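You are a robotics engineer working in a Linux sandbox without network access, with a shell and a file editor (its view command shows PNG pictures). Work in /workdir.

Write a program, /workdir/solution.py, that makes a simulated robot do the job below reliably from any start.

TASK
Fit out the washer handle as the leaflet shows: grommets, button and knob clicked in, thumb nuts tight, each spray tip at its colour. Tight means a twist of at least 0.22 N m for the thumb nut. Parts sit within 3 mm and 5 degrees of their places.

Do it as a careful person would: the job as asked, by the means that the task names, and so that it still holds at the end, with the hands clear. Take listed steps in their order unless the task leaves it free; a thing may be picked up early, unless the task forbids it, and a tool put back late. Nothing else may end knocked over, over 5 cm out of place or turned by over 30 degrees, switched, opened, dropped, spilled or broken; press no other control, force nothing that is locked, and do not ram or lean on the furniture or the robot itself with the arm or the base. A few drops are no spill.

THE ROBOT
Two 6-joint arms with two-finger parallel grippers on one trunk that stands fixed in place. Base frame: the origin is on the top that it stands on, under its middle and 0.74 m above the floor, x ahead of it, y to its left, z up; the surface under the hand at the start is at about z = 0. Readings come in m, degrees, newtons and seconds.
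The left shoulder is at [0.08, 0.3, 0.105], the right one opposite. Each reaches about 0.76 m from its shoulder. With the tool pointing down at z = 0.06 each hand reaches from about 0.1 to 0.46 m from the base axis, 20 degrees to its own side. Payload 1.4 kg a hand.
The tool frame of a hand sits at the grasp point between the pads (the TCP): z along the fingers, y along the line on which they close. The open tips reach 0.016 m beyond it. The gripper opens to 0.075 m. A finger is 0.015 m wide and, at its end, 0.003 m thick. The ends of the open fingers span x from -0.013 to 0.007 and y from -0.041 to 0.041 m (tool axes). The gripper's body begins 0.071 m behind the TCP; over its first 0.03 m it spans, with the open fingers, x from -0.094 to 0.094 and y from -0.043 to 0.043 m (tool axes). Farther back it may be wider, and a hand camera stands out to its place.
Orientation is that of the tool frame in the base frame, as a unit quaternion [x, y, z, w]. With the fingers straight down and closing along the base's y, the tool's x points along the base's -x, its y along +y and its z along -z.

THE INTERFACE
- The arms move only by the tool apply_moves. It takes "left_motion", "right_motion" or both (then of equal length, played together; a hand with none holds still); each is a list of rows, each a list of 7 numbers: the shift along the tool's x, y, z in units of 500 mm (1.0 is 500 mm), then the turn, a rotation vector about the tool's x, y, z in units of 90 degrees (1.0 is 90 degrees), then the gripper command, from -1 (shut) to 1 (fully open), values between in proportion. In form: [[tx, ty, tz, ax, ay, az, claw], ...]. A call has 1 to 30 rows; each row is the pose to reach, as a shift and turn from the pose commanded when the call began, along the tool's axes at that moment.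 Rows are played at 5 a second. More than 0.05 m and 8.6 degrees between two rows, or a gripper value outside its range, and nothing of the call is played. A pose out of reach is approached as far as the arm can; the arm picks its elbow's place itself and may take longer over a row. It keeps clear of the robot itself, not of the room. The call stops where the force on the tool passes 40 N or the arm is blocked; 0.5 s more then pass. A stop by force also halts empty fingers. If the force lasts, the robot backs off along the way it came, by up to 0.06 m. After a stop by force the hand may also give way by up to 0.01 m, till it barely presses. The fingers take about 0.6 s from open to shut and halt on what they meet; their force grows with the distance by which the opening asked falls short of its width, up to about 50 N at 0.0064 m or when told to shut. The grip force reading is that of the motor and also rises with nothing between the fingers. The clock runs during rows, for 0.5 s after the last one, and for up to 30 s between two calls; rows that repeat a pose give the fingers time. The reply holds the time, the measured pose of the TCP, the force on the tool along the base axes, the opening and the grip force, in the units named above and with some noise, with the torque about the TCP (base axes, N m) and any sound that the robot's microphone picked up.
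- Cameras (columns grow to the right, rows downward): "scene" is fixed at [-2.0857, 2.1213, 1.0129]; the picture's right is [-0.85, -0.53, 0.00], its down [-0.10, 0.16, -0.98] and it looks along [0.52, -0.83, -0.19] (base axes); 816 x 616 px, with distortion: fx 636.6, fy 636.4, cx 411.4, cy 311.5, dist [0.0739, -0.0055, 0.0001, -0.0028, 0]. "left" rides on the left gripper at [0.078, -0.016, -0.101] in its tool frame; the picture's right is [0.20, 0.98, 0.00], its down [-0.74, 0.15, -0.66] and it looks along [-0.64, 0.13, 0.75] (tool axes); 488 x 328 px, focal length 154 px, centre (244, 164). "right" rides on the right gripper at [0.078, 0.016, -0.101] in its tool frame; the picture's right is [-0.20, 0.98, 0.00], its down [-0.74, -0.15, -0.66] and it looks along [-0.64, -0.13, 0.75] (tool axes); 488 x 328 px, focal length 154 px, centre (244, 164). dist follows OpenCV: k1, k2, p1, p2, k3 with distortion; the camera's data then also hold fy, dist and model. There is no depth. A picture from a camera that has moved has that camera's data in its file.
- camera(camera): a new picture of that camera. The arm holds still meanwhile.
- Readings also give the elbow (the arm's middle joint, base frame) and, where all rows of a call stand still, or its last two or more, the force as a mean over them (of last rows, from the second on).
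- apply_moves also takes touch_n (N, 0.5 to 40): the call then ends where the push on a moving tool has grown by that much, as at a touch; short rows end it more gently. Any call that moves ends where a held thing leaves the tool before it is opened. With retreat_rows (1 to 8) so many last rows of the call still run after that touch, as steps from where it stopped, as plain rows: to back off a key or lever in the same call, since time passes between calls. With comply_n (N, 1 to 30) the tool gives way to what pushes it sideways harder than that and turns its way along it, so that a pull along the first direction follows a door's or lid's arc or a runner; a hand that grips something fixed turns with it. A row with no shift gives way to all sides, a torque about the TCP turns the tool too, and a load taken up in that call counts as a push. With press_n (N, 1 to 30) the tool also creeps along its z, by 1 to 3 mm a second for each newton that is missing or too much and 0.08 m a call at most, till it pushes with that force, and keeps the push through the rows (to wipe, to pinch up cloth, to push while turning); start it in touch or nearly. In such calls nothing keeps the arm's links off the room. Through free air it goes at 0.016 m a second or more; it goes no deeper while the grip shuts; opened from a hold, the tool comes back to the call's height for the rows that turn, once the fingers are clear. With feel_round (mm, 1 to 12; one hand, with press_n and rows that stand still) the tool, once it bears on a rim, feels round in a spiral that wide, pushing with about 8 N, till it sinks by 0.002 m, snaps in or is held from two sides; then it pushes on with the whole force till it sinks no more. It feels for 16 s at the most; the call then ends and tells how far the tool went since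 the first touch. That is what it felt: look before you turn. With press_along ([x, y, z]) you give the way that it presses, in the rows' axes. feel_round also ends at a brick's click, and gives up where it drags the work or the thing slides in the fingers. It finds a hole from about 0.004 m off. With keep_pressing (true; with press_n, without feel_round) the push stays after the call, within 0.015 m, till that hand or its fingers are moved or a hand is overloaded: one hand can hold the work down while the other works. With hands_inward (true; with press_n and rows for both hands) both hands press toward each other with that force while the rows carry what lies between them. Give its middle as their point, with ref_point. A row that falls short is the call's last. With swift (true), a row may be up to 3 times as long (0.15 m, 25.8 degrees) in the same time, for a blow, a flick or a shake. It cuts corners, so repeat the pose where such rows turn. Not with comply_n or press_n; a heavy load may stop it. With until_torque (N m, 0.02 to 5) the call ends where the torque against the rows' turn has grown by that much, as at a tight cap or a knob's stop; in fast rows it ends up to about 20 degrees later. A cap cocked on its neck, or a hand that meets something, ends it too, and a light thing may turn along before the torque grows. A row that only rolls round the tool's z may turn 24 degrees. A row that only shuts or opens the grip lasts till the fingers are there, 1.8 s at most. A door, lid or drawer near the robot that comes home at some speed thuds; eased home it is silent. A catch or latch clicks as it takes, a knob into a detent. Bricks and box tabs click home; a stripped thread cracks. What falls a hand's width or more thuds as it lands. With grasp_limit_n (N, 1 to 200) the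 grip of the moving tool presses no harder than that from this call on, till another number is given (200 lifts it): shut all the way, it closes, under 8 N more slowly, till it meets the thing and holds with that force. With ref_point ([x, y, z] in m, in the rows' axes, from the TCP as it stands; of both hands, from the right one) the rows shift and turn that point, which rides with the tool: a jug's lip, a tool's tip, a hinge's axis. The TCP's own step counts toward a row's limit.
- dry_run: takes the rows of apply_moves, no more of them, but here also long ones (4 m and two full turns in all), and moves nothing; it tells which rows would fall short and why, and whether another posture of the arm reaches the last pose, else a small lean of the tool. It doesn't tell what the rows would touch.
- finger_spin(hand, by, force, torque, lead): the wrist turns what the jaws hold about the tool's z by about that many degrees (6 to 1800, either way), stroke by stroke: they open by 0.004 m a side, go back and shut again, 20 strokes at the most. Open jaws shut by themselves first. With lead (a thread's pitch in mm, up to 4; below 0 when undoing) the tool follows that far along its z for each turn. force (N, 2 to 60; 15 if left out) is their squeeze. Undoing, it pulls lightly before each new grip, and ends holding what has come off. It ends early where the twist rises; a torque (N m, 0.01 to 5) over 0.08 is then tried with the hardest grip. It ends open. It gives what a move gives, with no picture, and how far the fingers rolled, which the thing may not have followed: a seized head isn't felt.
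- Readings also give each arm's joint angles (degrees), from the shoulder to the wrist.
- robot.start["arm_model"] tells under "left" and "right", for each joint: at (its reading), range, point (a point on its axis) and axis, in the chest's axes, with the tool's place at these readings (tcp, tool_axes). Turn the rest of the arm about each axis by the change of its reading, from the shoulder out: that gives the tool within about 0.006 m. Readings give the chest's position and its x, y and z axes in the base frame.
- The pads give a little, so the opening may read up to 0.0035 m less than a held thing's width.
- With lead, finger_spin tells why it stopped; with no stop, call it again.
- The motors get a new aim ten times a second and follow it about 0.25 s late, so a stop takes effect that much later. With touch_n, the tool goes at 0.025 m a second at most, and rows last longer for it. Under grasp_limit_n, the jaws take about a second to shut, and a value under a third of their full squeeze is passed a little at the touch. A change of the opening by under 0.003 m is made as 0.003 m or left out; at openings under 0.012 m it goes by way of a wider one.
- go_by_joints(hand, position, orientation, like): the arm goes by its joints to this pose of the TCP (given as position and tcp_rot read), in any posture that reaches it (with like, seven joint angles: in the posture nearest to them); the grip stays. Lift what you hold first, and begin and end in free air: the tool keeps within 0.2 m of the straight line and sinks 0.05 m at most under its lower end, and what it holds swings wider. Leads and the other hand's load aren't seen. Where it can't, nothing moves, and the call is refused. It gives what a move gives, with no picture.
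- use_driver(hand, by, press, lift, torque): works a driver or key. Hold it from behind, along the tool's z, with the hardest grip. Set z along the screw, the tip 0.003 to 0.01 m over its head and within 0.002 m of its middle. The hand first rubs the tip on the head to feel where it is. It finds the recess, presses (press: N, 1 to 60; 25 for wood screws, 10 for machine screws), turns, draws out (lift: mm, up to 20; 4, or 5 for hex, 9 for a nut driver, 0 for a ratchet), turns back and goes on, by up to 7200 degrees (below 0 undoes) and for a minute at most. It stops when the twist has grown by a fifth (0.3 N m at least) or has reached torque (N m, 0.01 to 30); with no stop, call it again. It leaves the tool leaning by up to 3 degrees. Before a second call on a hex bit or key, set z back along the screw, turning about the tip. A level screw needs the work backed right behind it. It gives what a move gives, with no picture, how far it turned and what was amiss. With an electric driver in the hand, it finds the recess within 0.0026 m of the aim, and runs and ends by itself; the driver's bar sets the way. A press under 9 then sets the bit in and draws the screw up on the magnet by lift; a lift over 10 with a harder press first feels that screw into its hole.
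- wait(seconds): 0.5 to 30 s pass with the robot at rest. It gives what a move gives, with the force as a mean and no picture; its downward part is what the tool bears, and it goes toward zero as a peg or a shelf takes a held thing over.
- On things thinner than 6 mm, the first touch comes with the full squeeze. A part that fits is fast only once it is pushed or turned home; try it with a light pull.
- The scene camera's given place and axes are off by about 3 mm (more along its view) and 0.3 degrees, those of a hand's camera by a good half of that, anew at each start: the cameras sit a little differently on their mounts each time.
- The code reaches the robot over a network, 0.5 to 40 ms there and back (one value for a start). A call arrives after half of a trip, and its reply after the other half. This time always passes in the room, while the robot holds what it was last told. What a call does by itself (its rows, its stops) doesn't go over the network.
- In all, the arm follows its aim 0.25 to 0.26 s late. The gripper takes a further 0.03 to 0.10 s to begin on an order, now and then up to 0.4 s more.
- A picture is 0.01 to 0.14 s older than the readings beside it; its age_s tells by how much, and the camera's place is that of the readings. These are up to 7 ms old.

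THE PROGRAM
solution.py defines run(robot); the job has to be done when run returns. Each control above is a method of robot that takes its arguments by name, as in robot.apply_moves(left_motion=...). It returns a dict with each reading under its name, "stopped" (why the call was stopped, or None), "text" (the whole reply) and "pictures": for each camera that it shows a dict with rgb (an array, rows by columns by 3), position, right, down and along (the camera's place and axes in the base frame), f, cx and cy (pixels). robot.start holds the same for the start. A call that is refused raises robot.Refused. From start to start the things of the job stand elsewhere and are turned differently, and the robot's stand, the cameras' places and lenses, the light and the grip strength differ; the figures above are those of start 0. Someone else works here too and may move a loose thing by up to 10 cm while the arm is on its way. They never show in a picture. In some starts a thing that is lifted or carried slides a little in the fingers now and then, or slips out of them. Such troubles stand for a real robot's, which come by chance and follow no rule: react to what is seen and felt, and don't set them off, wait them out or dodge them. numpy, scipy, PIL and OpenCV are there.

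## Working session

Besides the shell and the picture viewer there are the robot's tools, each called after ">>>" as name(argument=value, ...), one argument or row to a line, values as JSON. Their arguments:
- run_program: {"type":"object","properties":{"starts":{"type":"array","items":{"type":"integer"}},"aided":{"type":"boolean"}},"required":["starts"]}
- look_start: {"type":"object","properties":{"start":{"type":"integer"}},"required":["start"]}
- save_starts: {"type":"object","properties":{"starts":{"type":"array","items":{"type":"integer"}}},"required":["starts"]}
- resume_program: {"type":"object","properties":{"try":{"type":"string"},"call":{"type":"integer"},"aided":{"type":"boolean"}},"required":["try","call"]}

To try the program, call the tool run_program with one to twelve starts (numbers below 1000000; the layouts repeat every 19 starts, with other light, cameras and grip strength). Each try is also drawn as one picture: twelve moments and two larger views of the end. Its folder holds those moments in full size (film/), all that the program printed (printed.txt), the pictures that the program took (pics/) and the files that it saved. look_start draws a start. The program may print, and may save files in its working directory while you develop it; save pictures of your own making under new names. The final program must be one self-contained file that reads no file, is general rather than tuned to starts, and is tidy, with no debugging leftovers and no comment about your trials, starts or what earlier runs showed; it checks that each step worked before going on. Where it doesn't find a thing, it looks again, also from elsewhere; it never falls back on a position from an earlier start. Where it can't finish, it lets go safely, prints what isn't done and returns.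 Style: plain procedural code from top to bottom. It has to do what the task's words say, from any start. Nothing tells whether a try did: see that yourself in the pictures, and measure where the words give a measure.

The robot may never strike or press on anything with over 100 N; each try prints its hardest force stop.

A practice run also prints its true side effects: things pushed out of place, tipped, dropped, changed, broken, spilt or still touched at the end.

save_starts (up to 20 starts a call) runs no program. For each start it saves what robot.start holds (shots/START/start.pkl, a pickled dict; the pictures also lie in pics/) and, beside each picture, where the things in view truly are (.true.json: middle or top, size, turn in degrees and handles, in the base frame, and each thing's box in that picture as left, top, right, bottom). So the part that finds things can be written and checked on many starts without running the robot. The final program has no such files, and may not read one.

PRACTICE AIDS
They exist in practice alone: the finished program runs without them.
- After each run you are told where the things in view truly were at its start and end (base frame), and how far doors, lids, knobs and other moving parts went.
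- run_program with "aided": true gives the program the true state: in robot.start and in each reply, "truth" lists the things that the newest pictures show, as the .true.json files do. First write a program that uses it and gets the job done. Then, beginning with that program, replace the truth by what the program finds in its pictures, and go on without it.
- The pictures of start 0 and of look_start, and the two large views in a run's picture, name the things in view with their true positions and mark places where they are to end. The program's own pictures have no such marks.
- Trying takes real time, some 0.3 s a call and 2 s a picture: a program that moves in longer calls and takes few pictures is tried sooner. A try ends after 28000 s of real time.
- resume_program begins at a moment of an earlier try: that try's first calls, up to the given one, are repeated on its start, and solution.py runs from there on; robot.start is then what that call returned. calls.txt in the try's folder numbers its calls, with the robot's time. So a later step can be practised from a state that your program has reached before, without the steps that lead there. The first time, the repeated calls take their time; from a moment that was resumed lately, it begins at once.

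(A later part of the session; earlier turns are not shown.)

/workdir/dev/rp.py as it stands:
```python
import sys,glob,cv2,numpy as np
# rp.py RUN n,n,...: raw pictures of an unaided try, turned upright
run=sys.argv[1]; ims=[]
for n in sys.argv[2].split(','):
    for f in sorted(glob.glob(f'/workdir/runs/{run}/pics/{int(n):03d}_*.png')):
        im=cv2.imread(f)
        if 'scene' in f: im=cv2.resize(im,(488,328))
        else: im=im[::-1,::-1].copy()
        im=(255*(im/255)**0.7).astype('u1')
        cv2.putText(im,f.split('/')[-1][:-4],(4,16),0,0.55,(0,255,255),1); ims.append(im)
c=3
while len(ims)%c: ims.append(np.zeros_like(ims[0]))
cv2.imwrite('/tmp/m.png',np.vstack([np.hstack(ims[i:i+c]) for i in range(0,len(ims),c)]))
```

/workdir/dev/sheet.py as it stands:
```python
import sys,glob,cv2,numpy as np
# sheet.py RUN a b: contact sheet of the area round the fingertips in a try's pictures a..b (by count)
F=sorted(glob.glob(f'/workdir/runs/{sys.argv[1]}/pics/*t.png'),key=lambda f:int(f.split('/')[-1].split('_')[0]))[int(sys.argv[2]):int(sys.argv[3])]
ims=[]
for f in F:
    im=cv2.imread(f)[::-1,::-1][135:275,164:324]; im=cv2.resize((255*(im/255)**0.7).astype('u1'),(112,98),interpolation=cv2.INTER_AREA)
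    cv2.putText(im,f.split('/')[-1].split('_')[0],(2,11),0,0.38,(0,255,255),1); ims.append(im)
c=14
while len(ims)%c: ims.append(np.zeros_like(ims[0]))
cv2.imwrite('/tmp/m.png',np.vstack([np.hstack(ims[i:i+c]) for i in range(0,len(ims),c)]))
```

View /tmp/c.png

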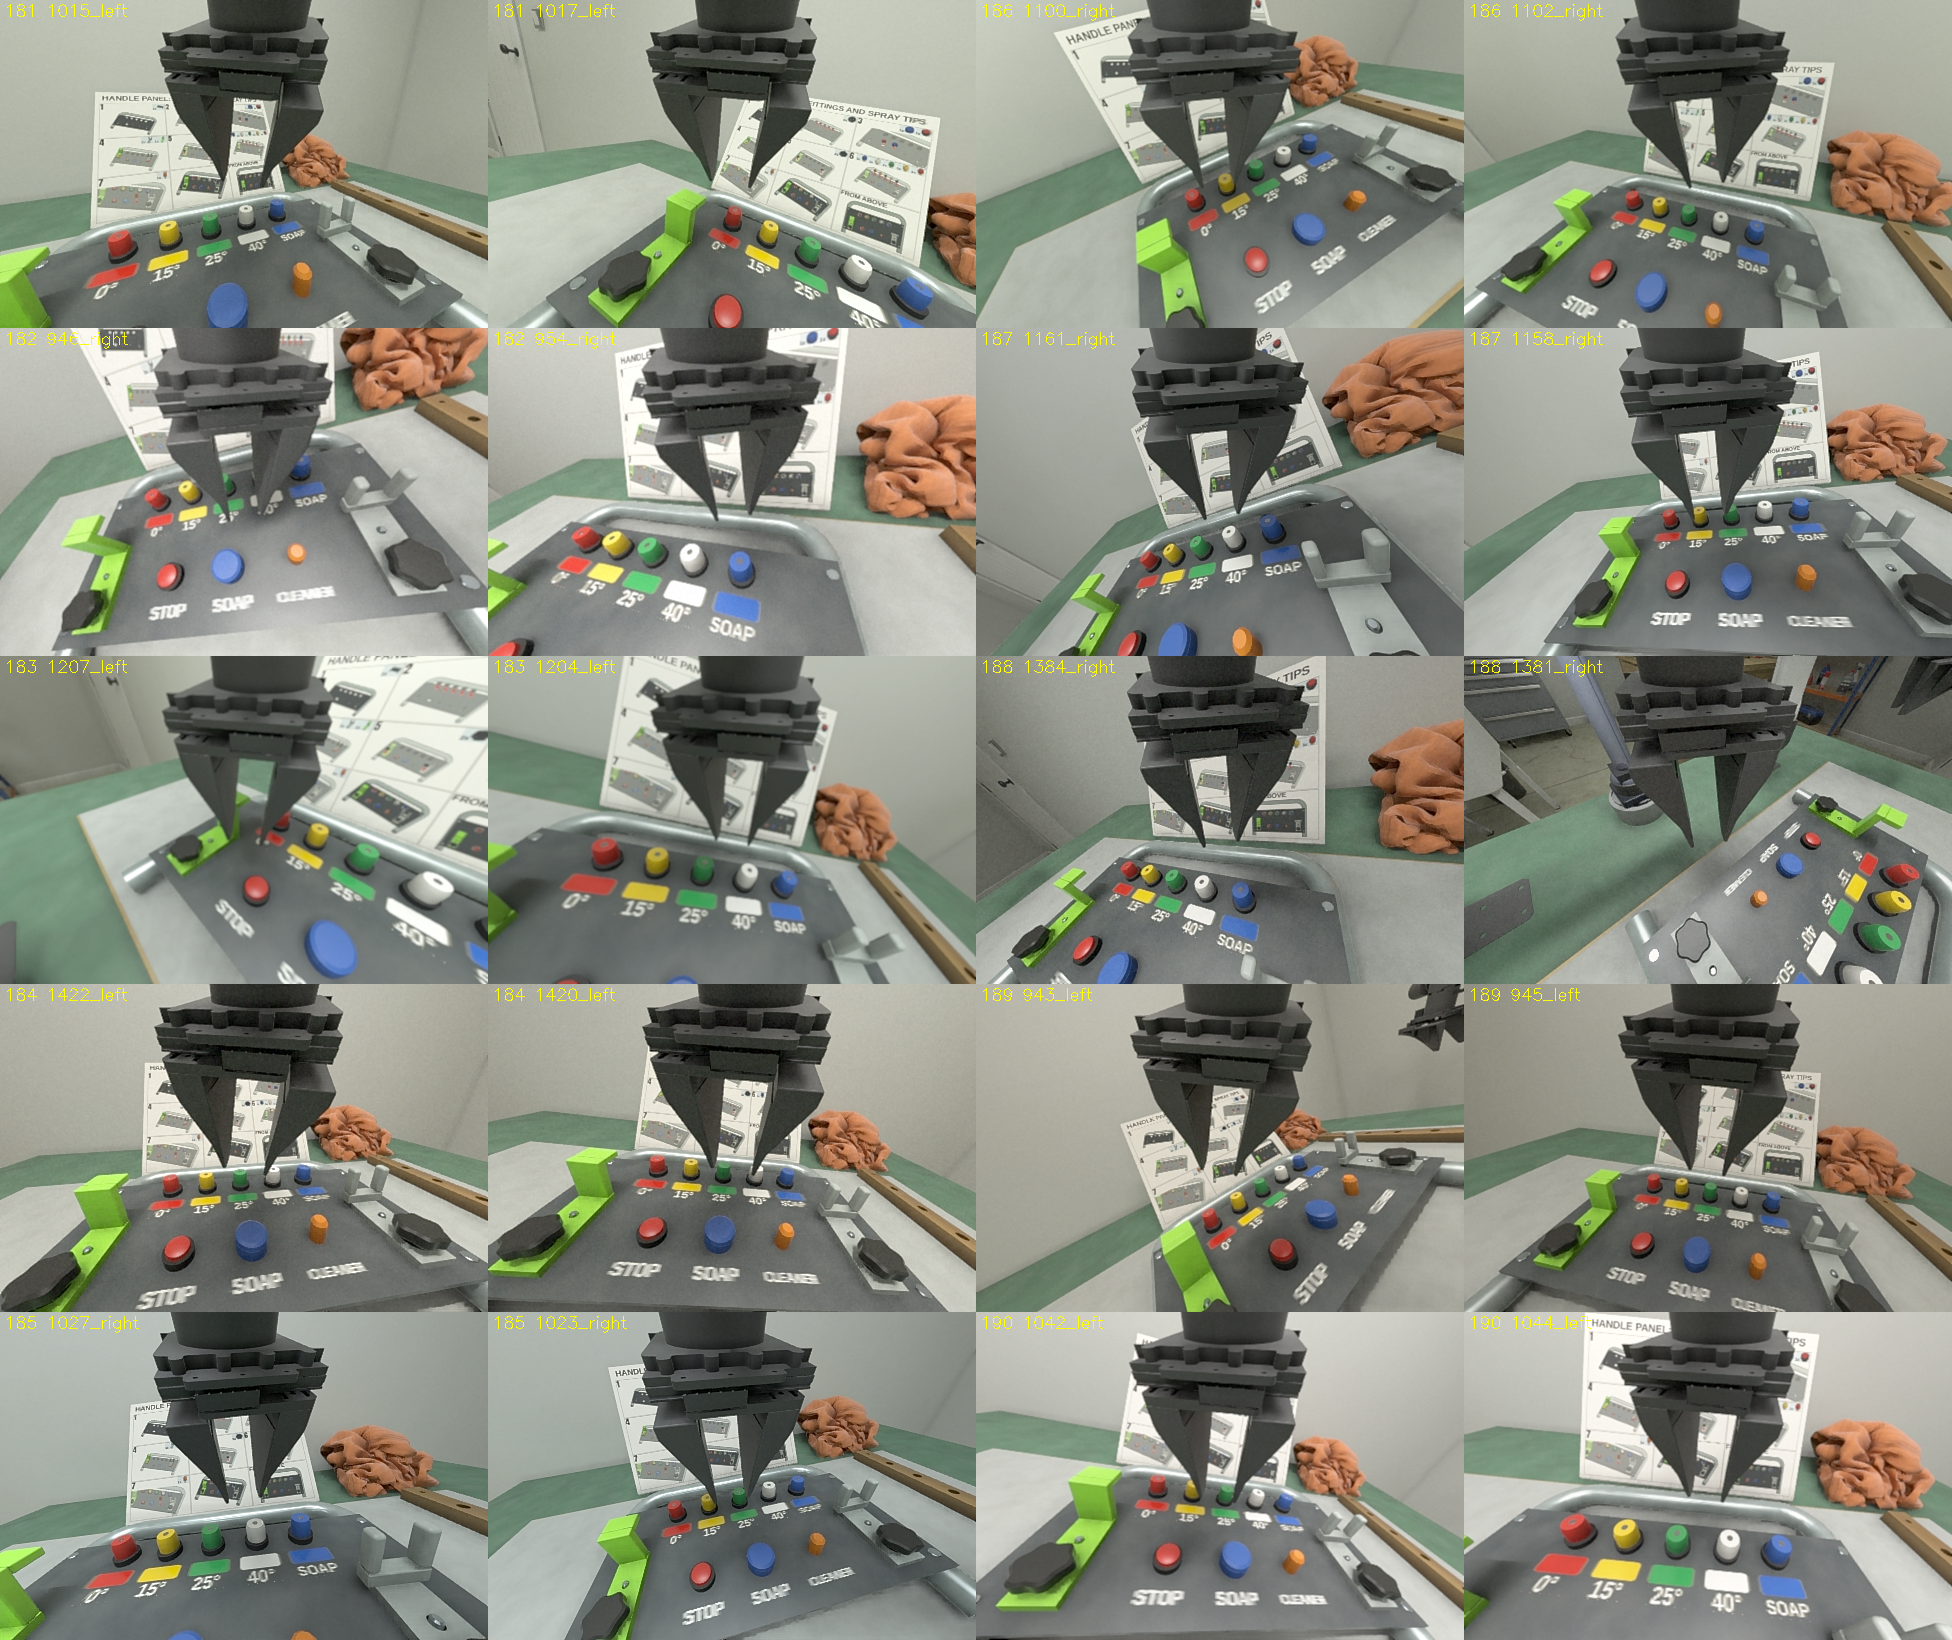

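View /tmp/m.png

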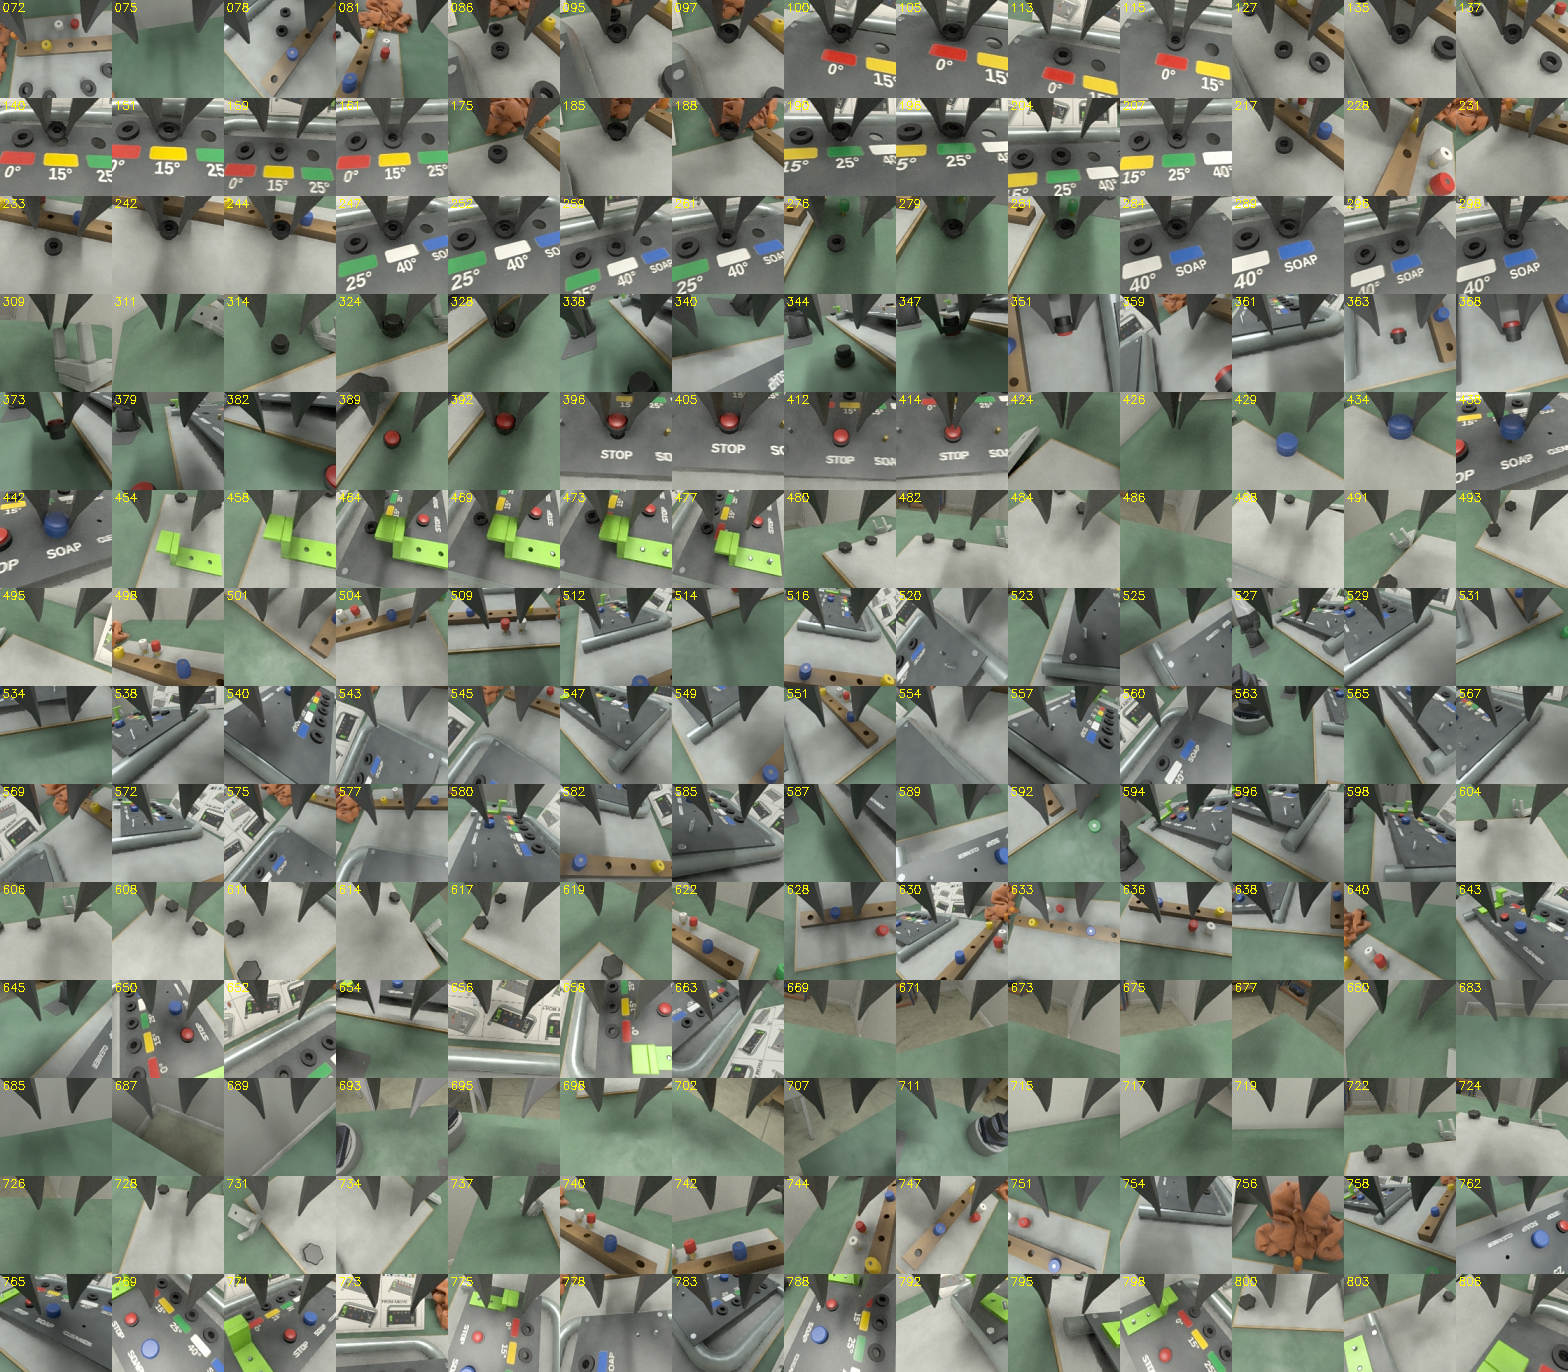

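```bash
cd /workdir; python dev/rp.py 038_start183 $(ls runs/038_start183/pics/*t.png | xargs -n1 basename | cut -d_ -f1 | sort -n | tail -6 | paste -sd,); cp /tmp/m.png /tmp/a.png; python dev/sheet.py 038_start188 22 246; cmp solution.py final_037.py && cmp solution.py runs/038_start190/solution.py && echo "solution.py is the tried file"
```

```text
solution.py is the tried file
```

View /tmp/a.png

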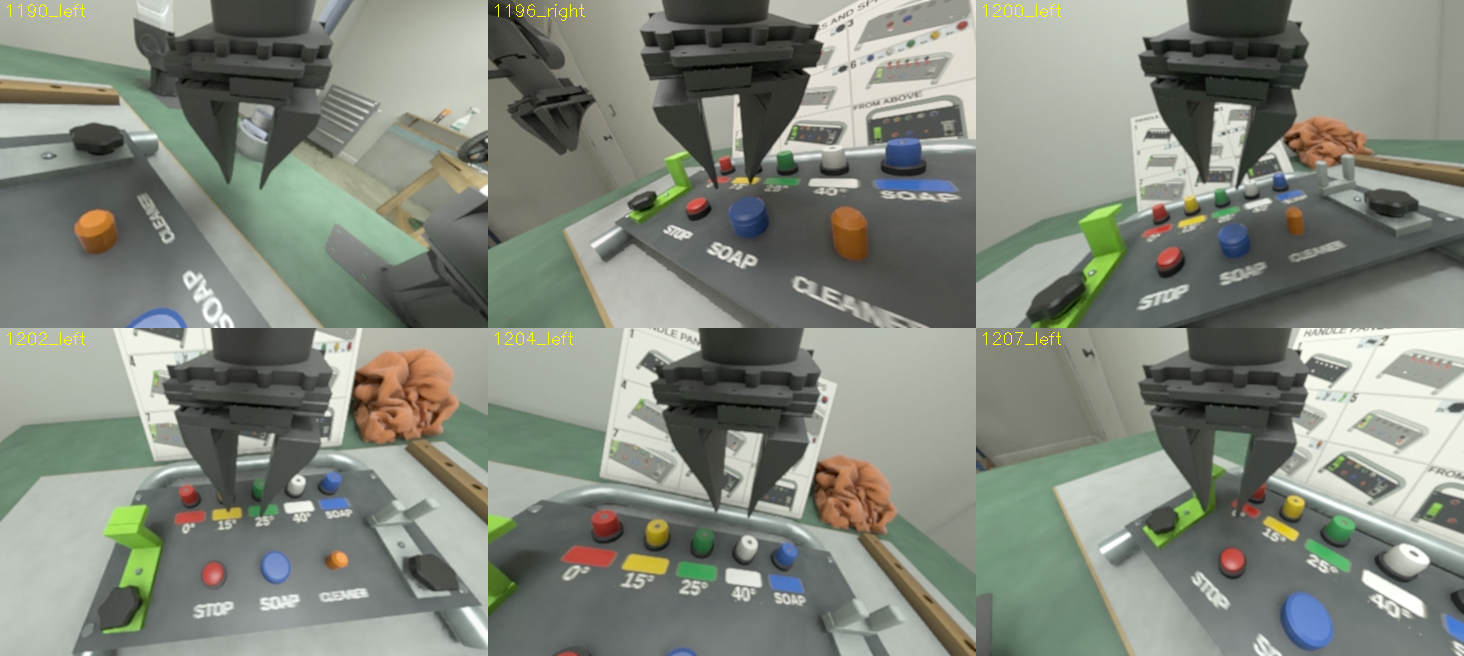

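View /tmp/m.png

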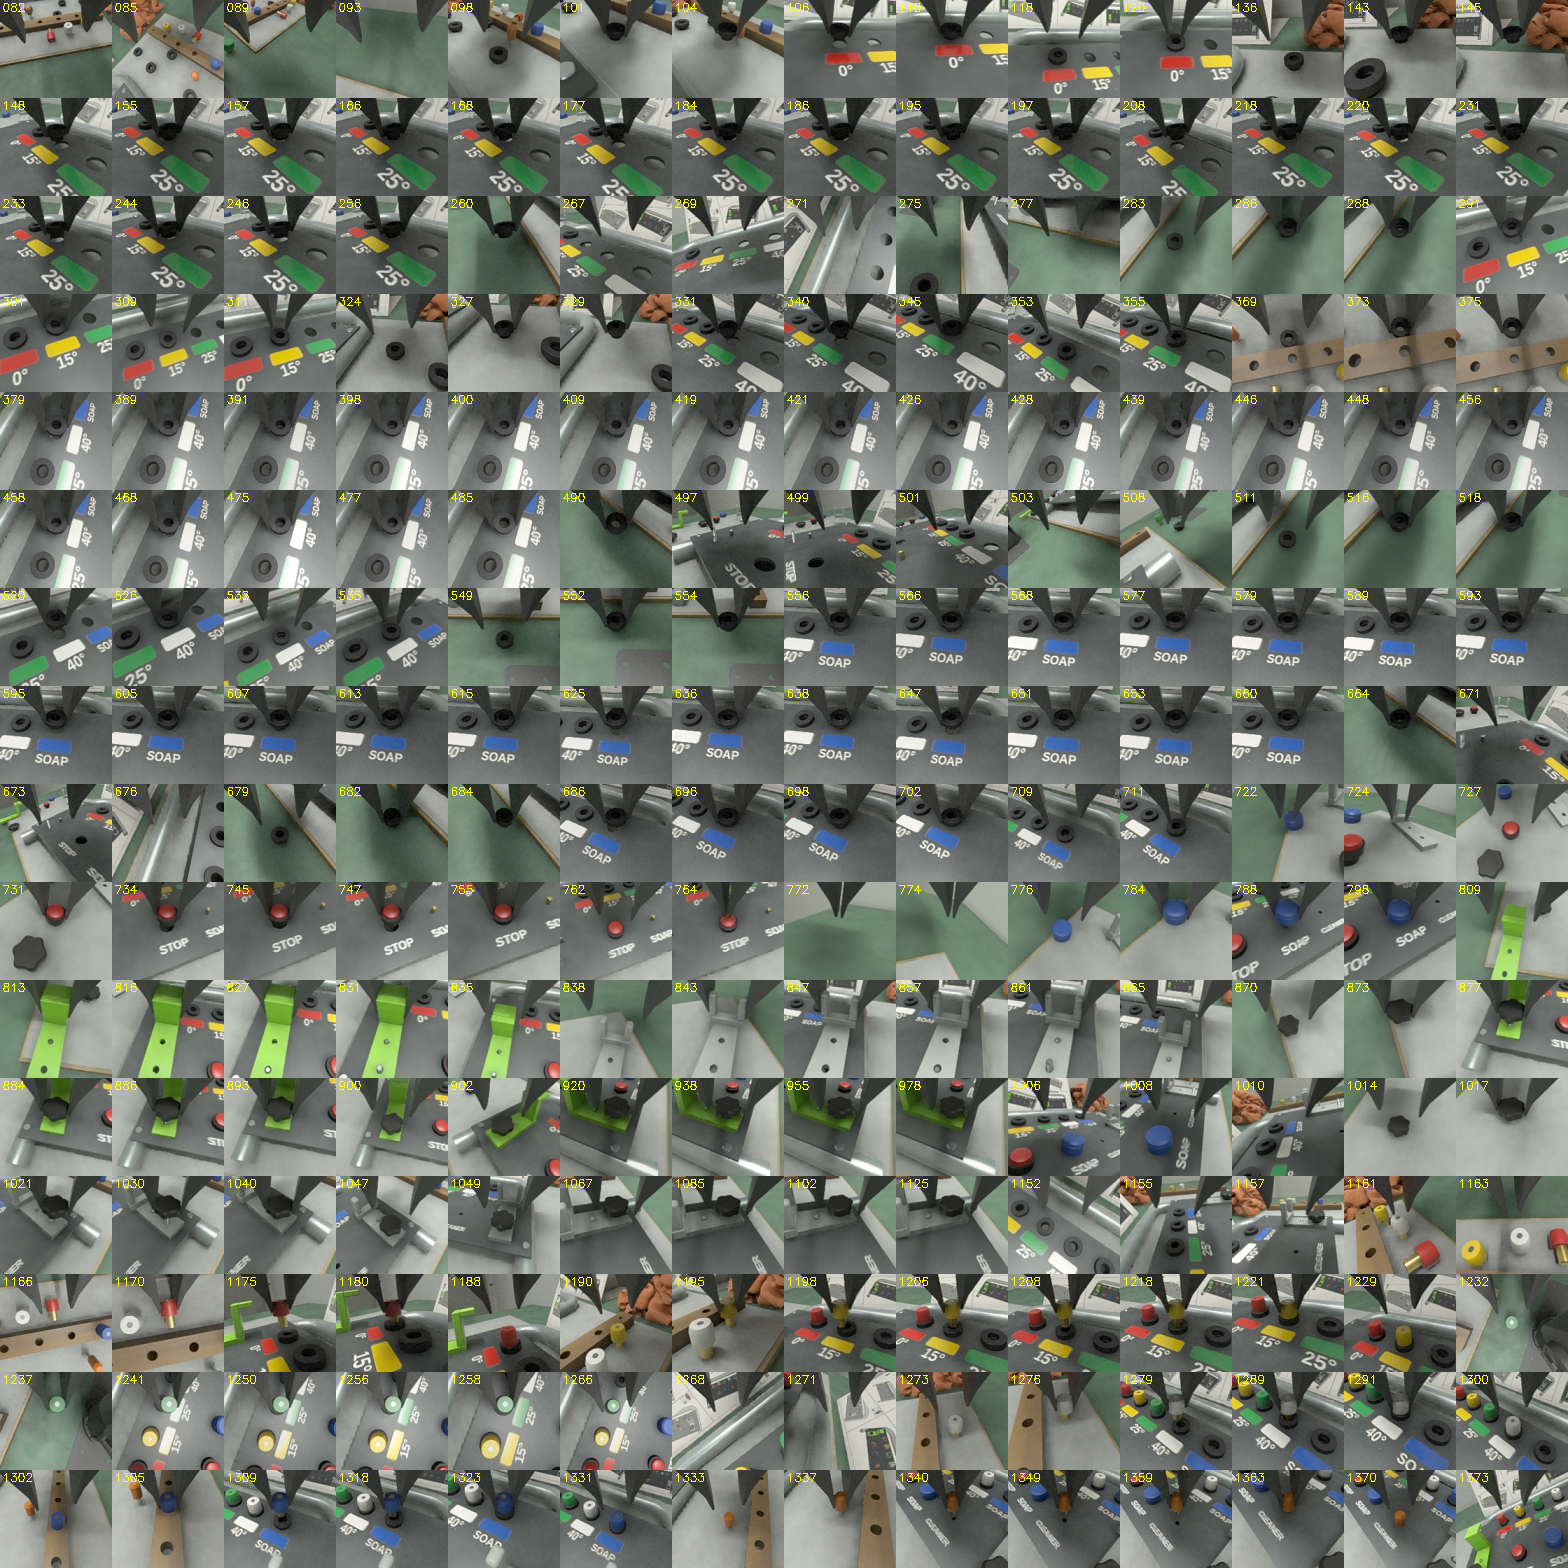

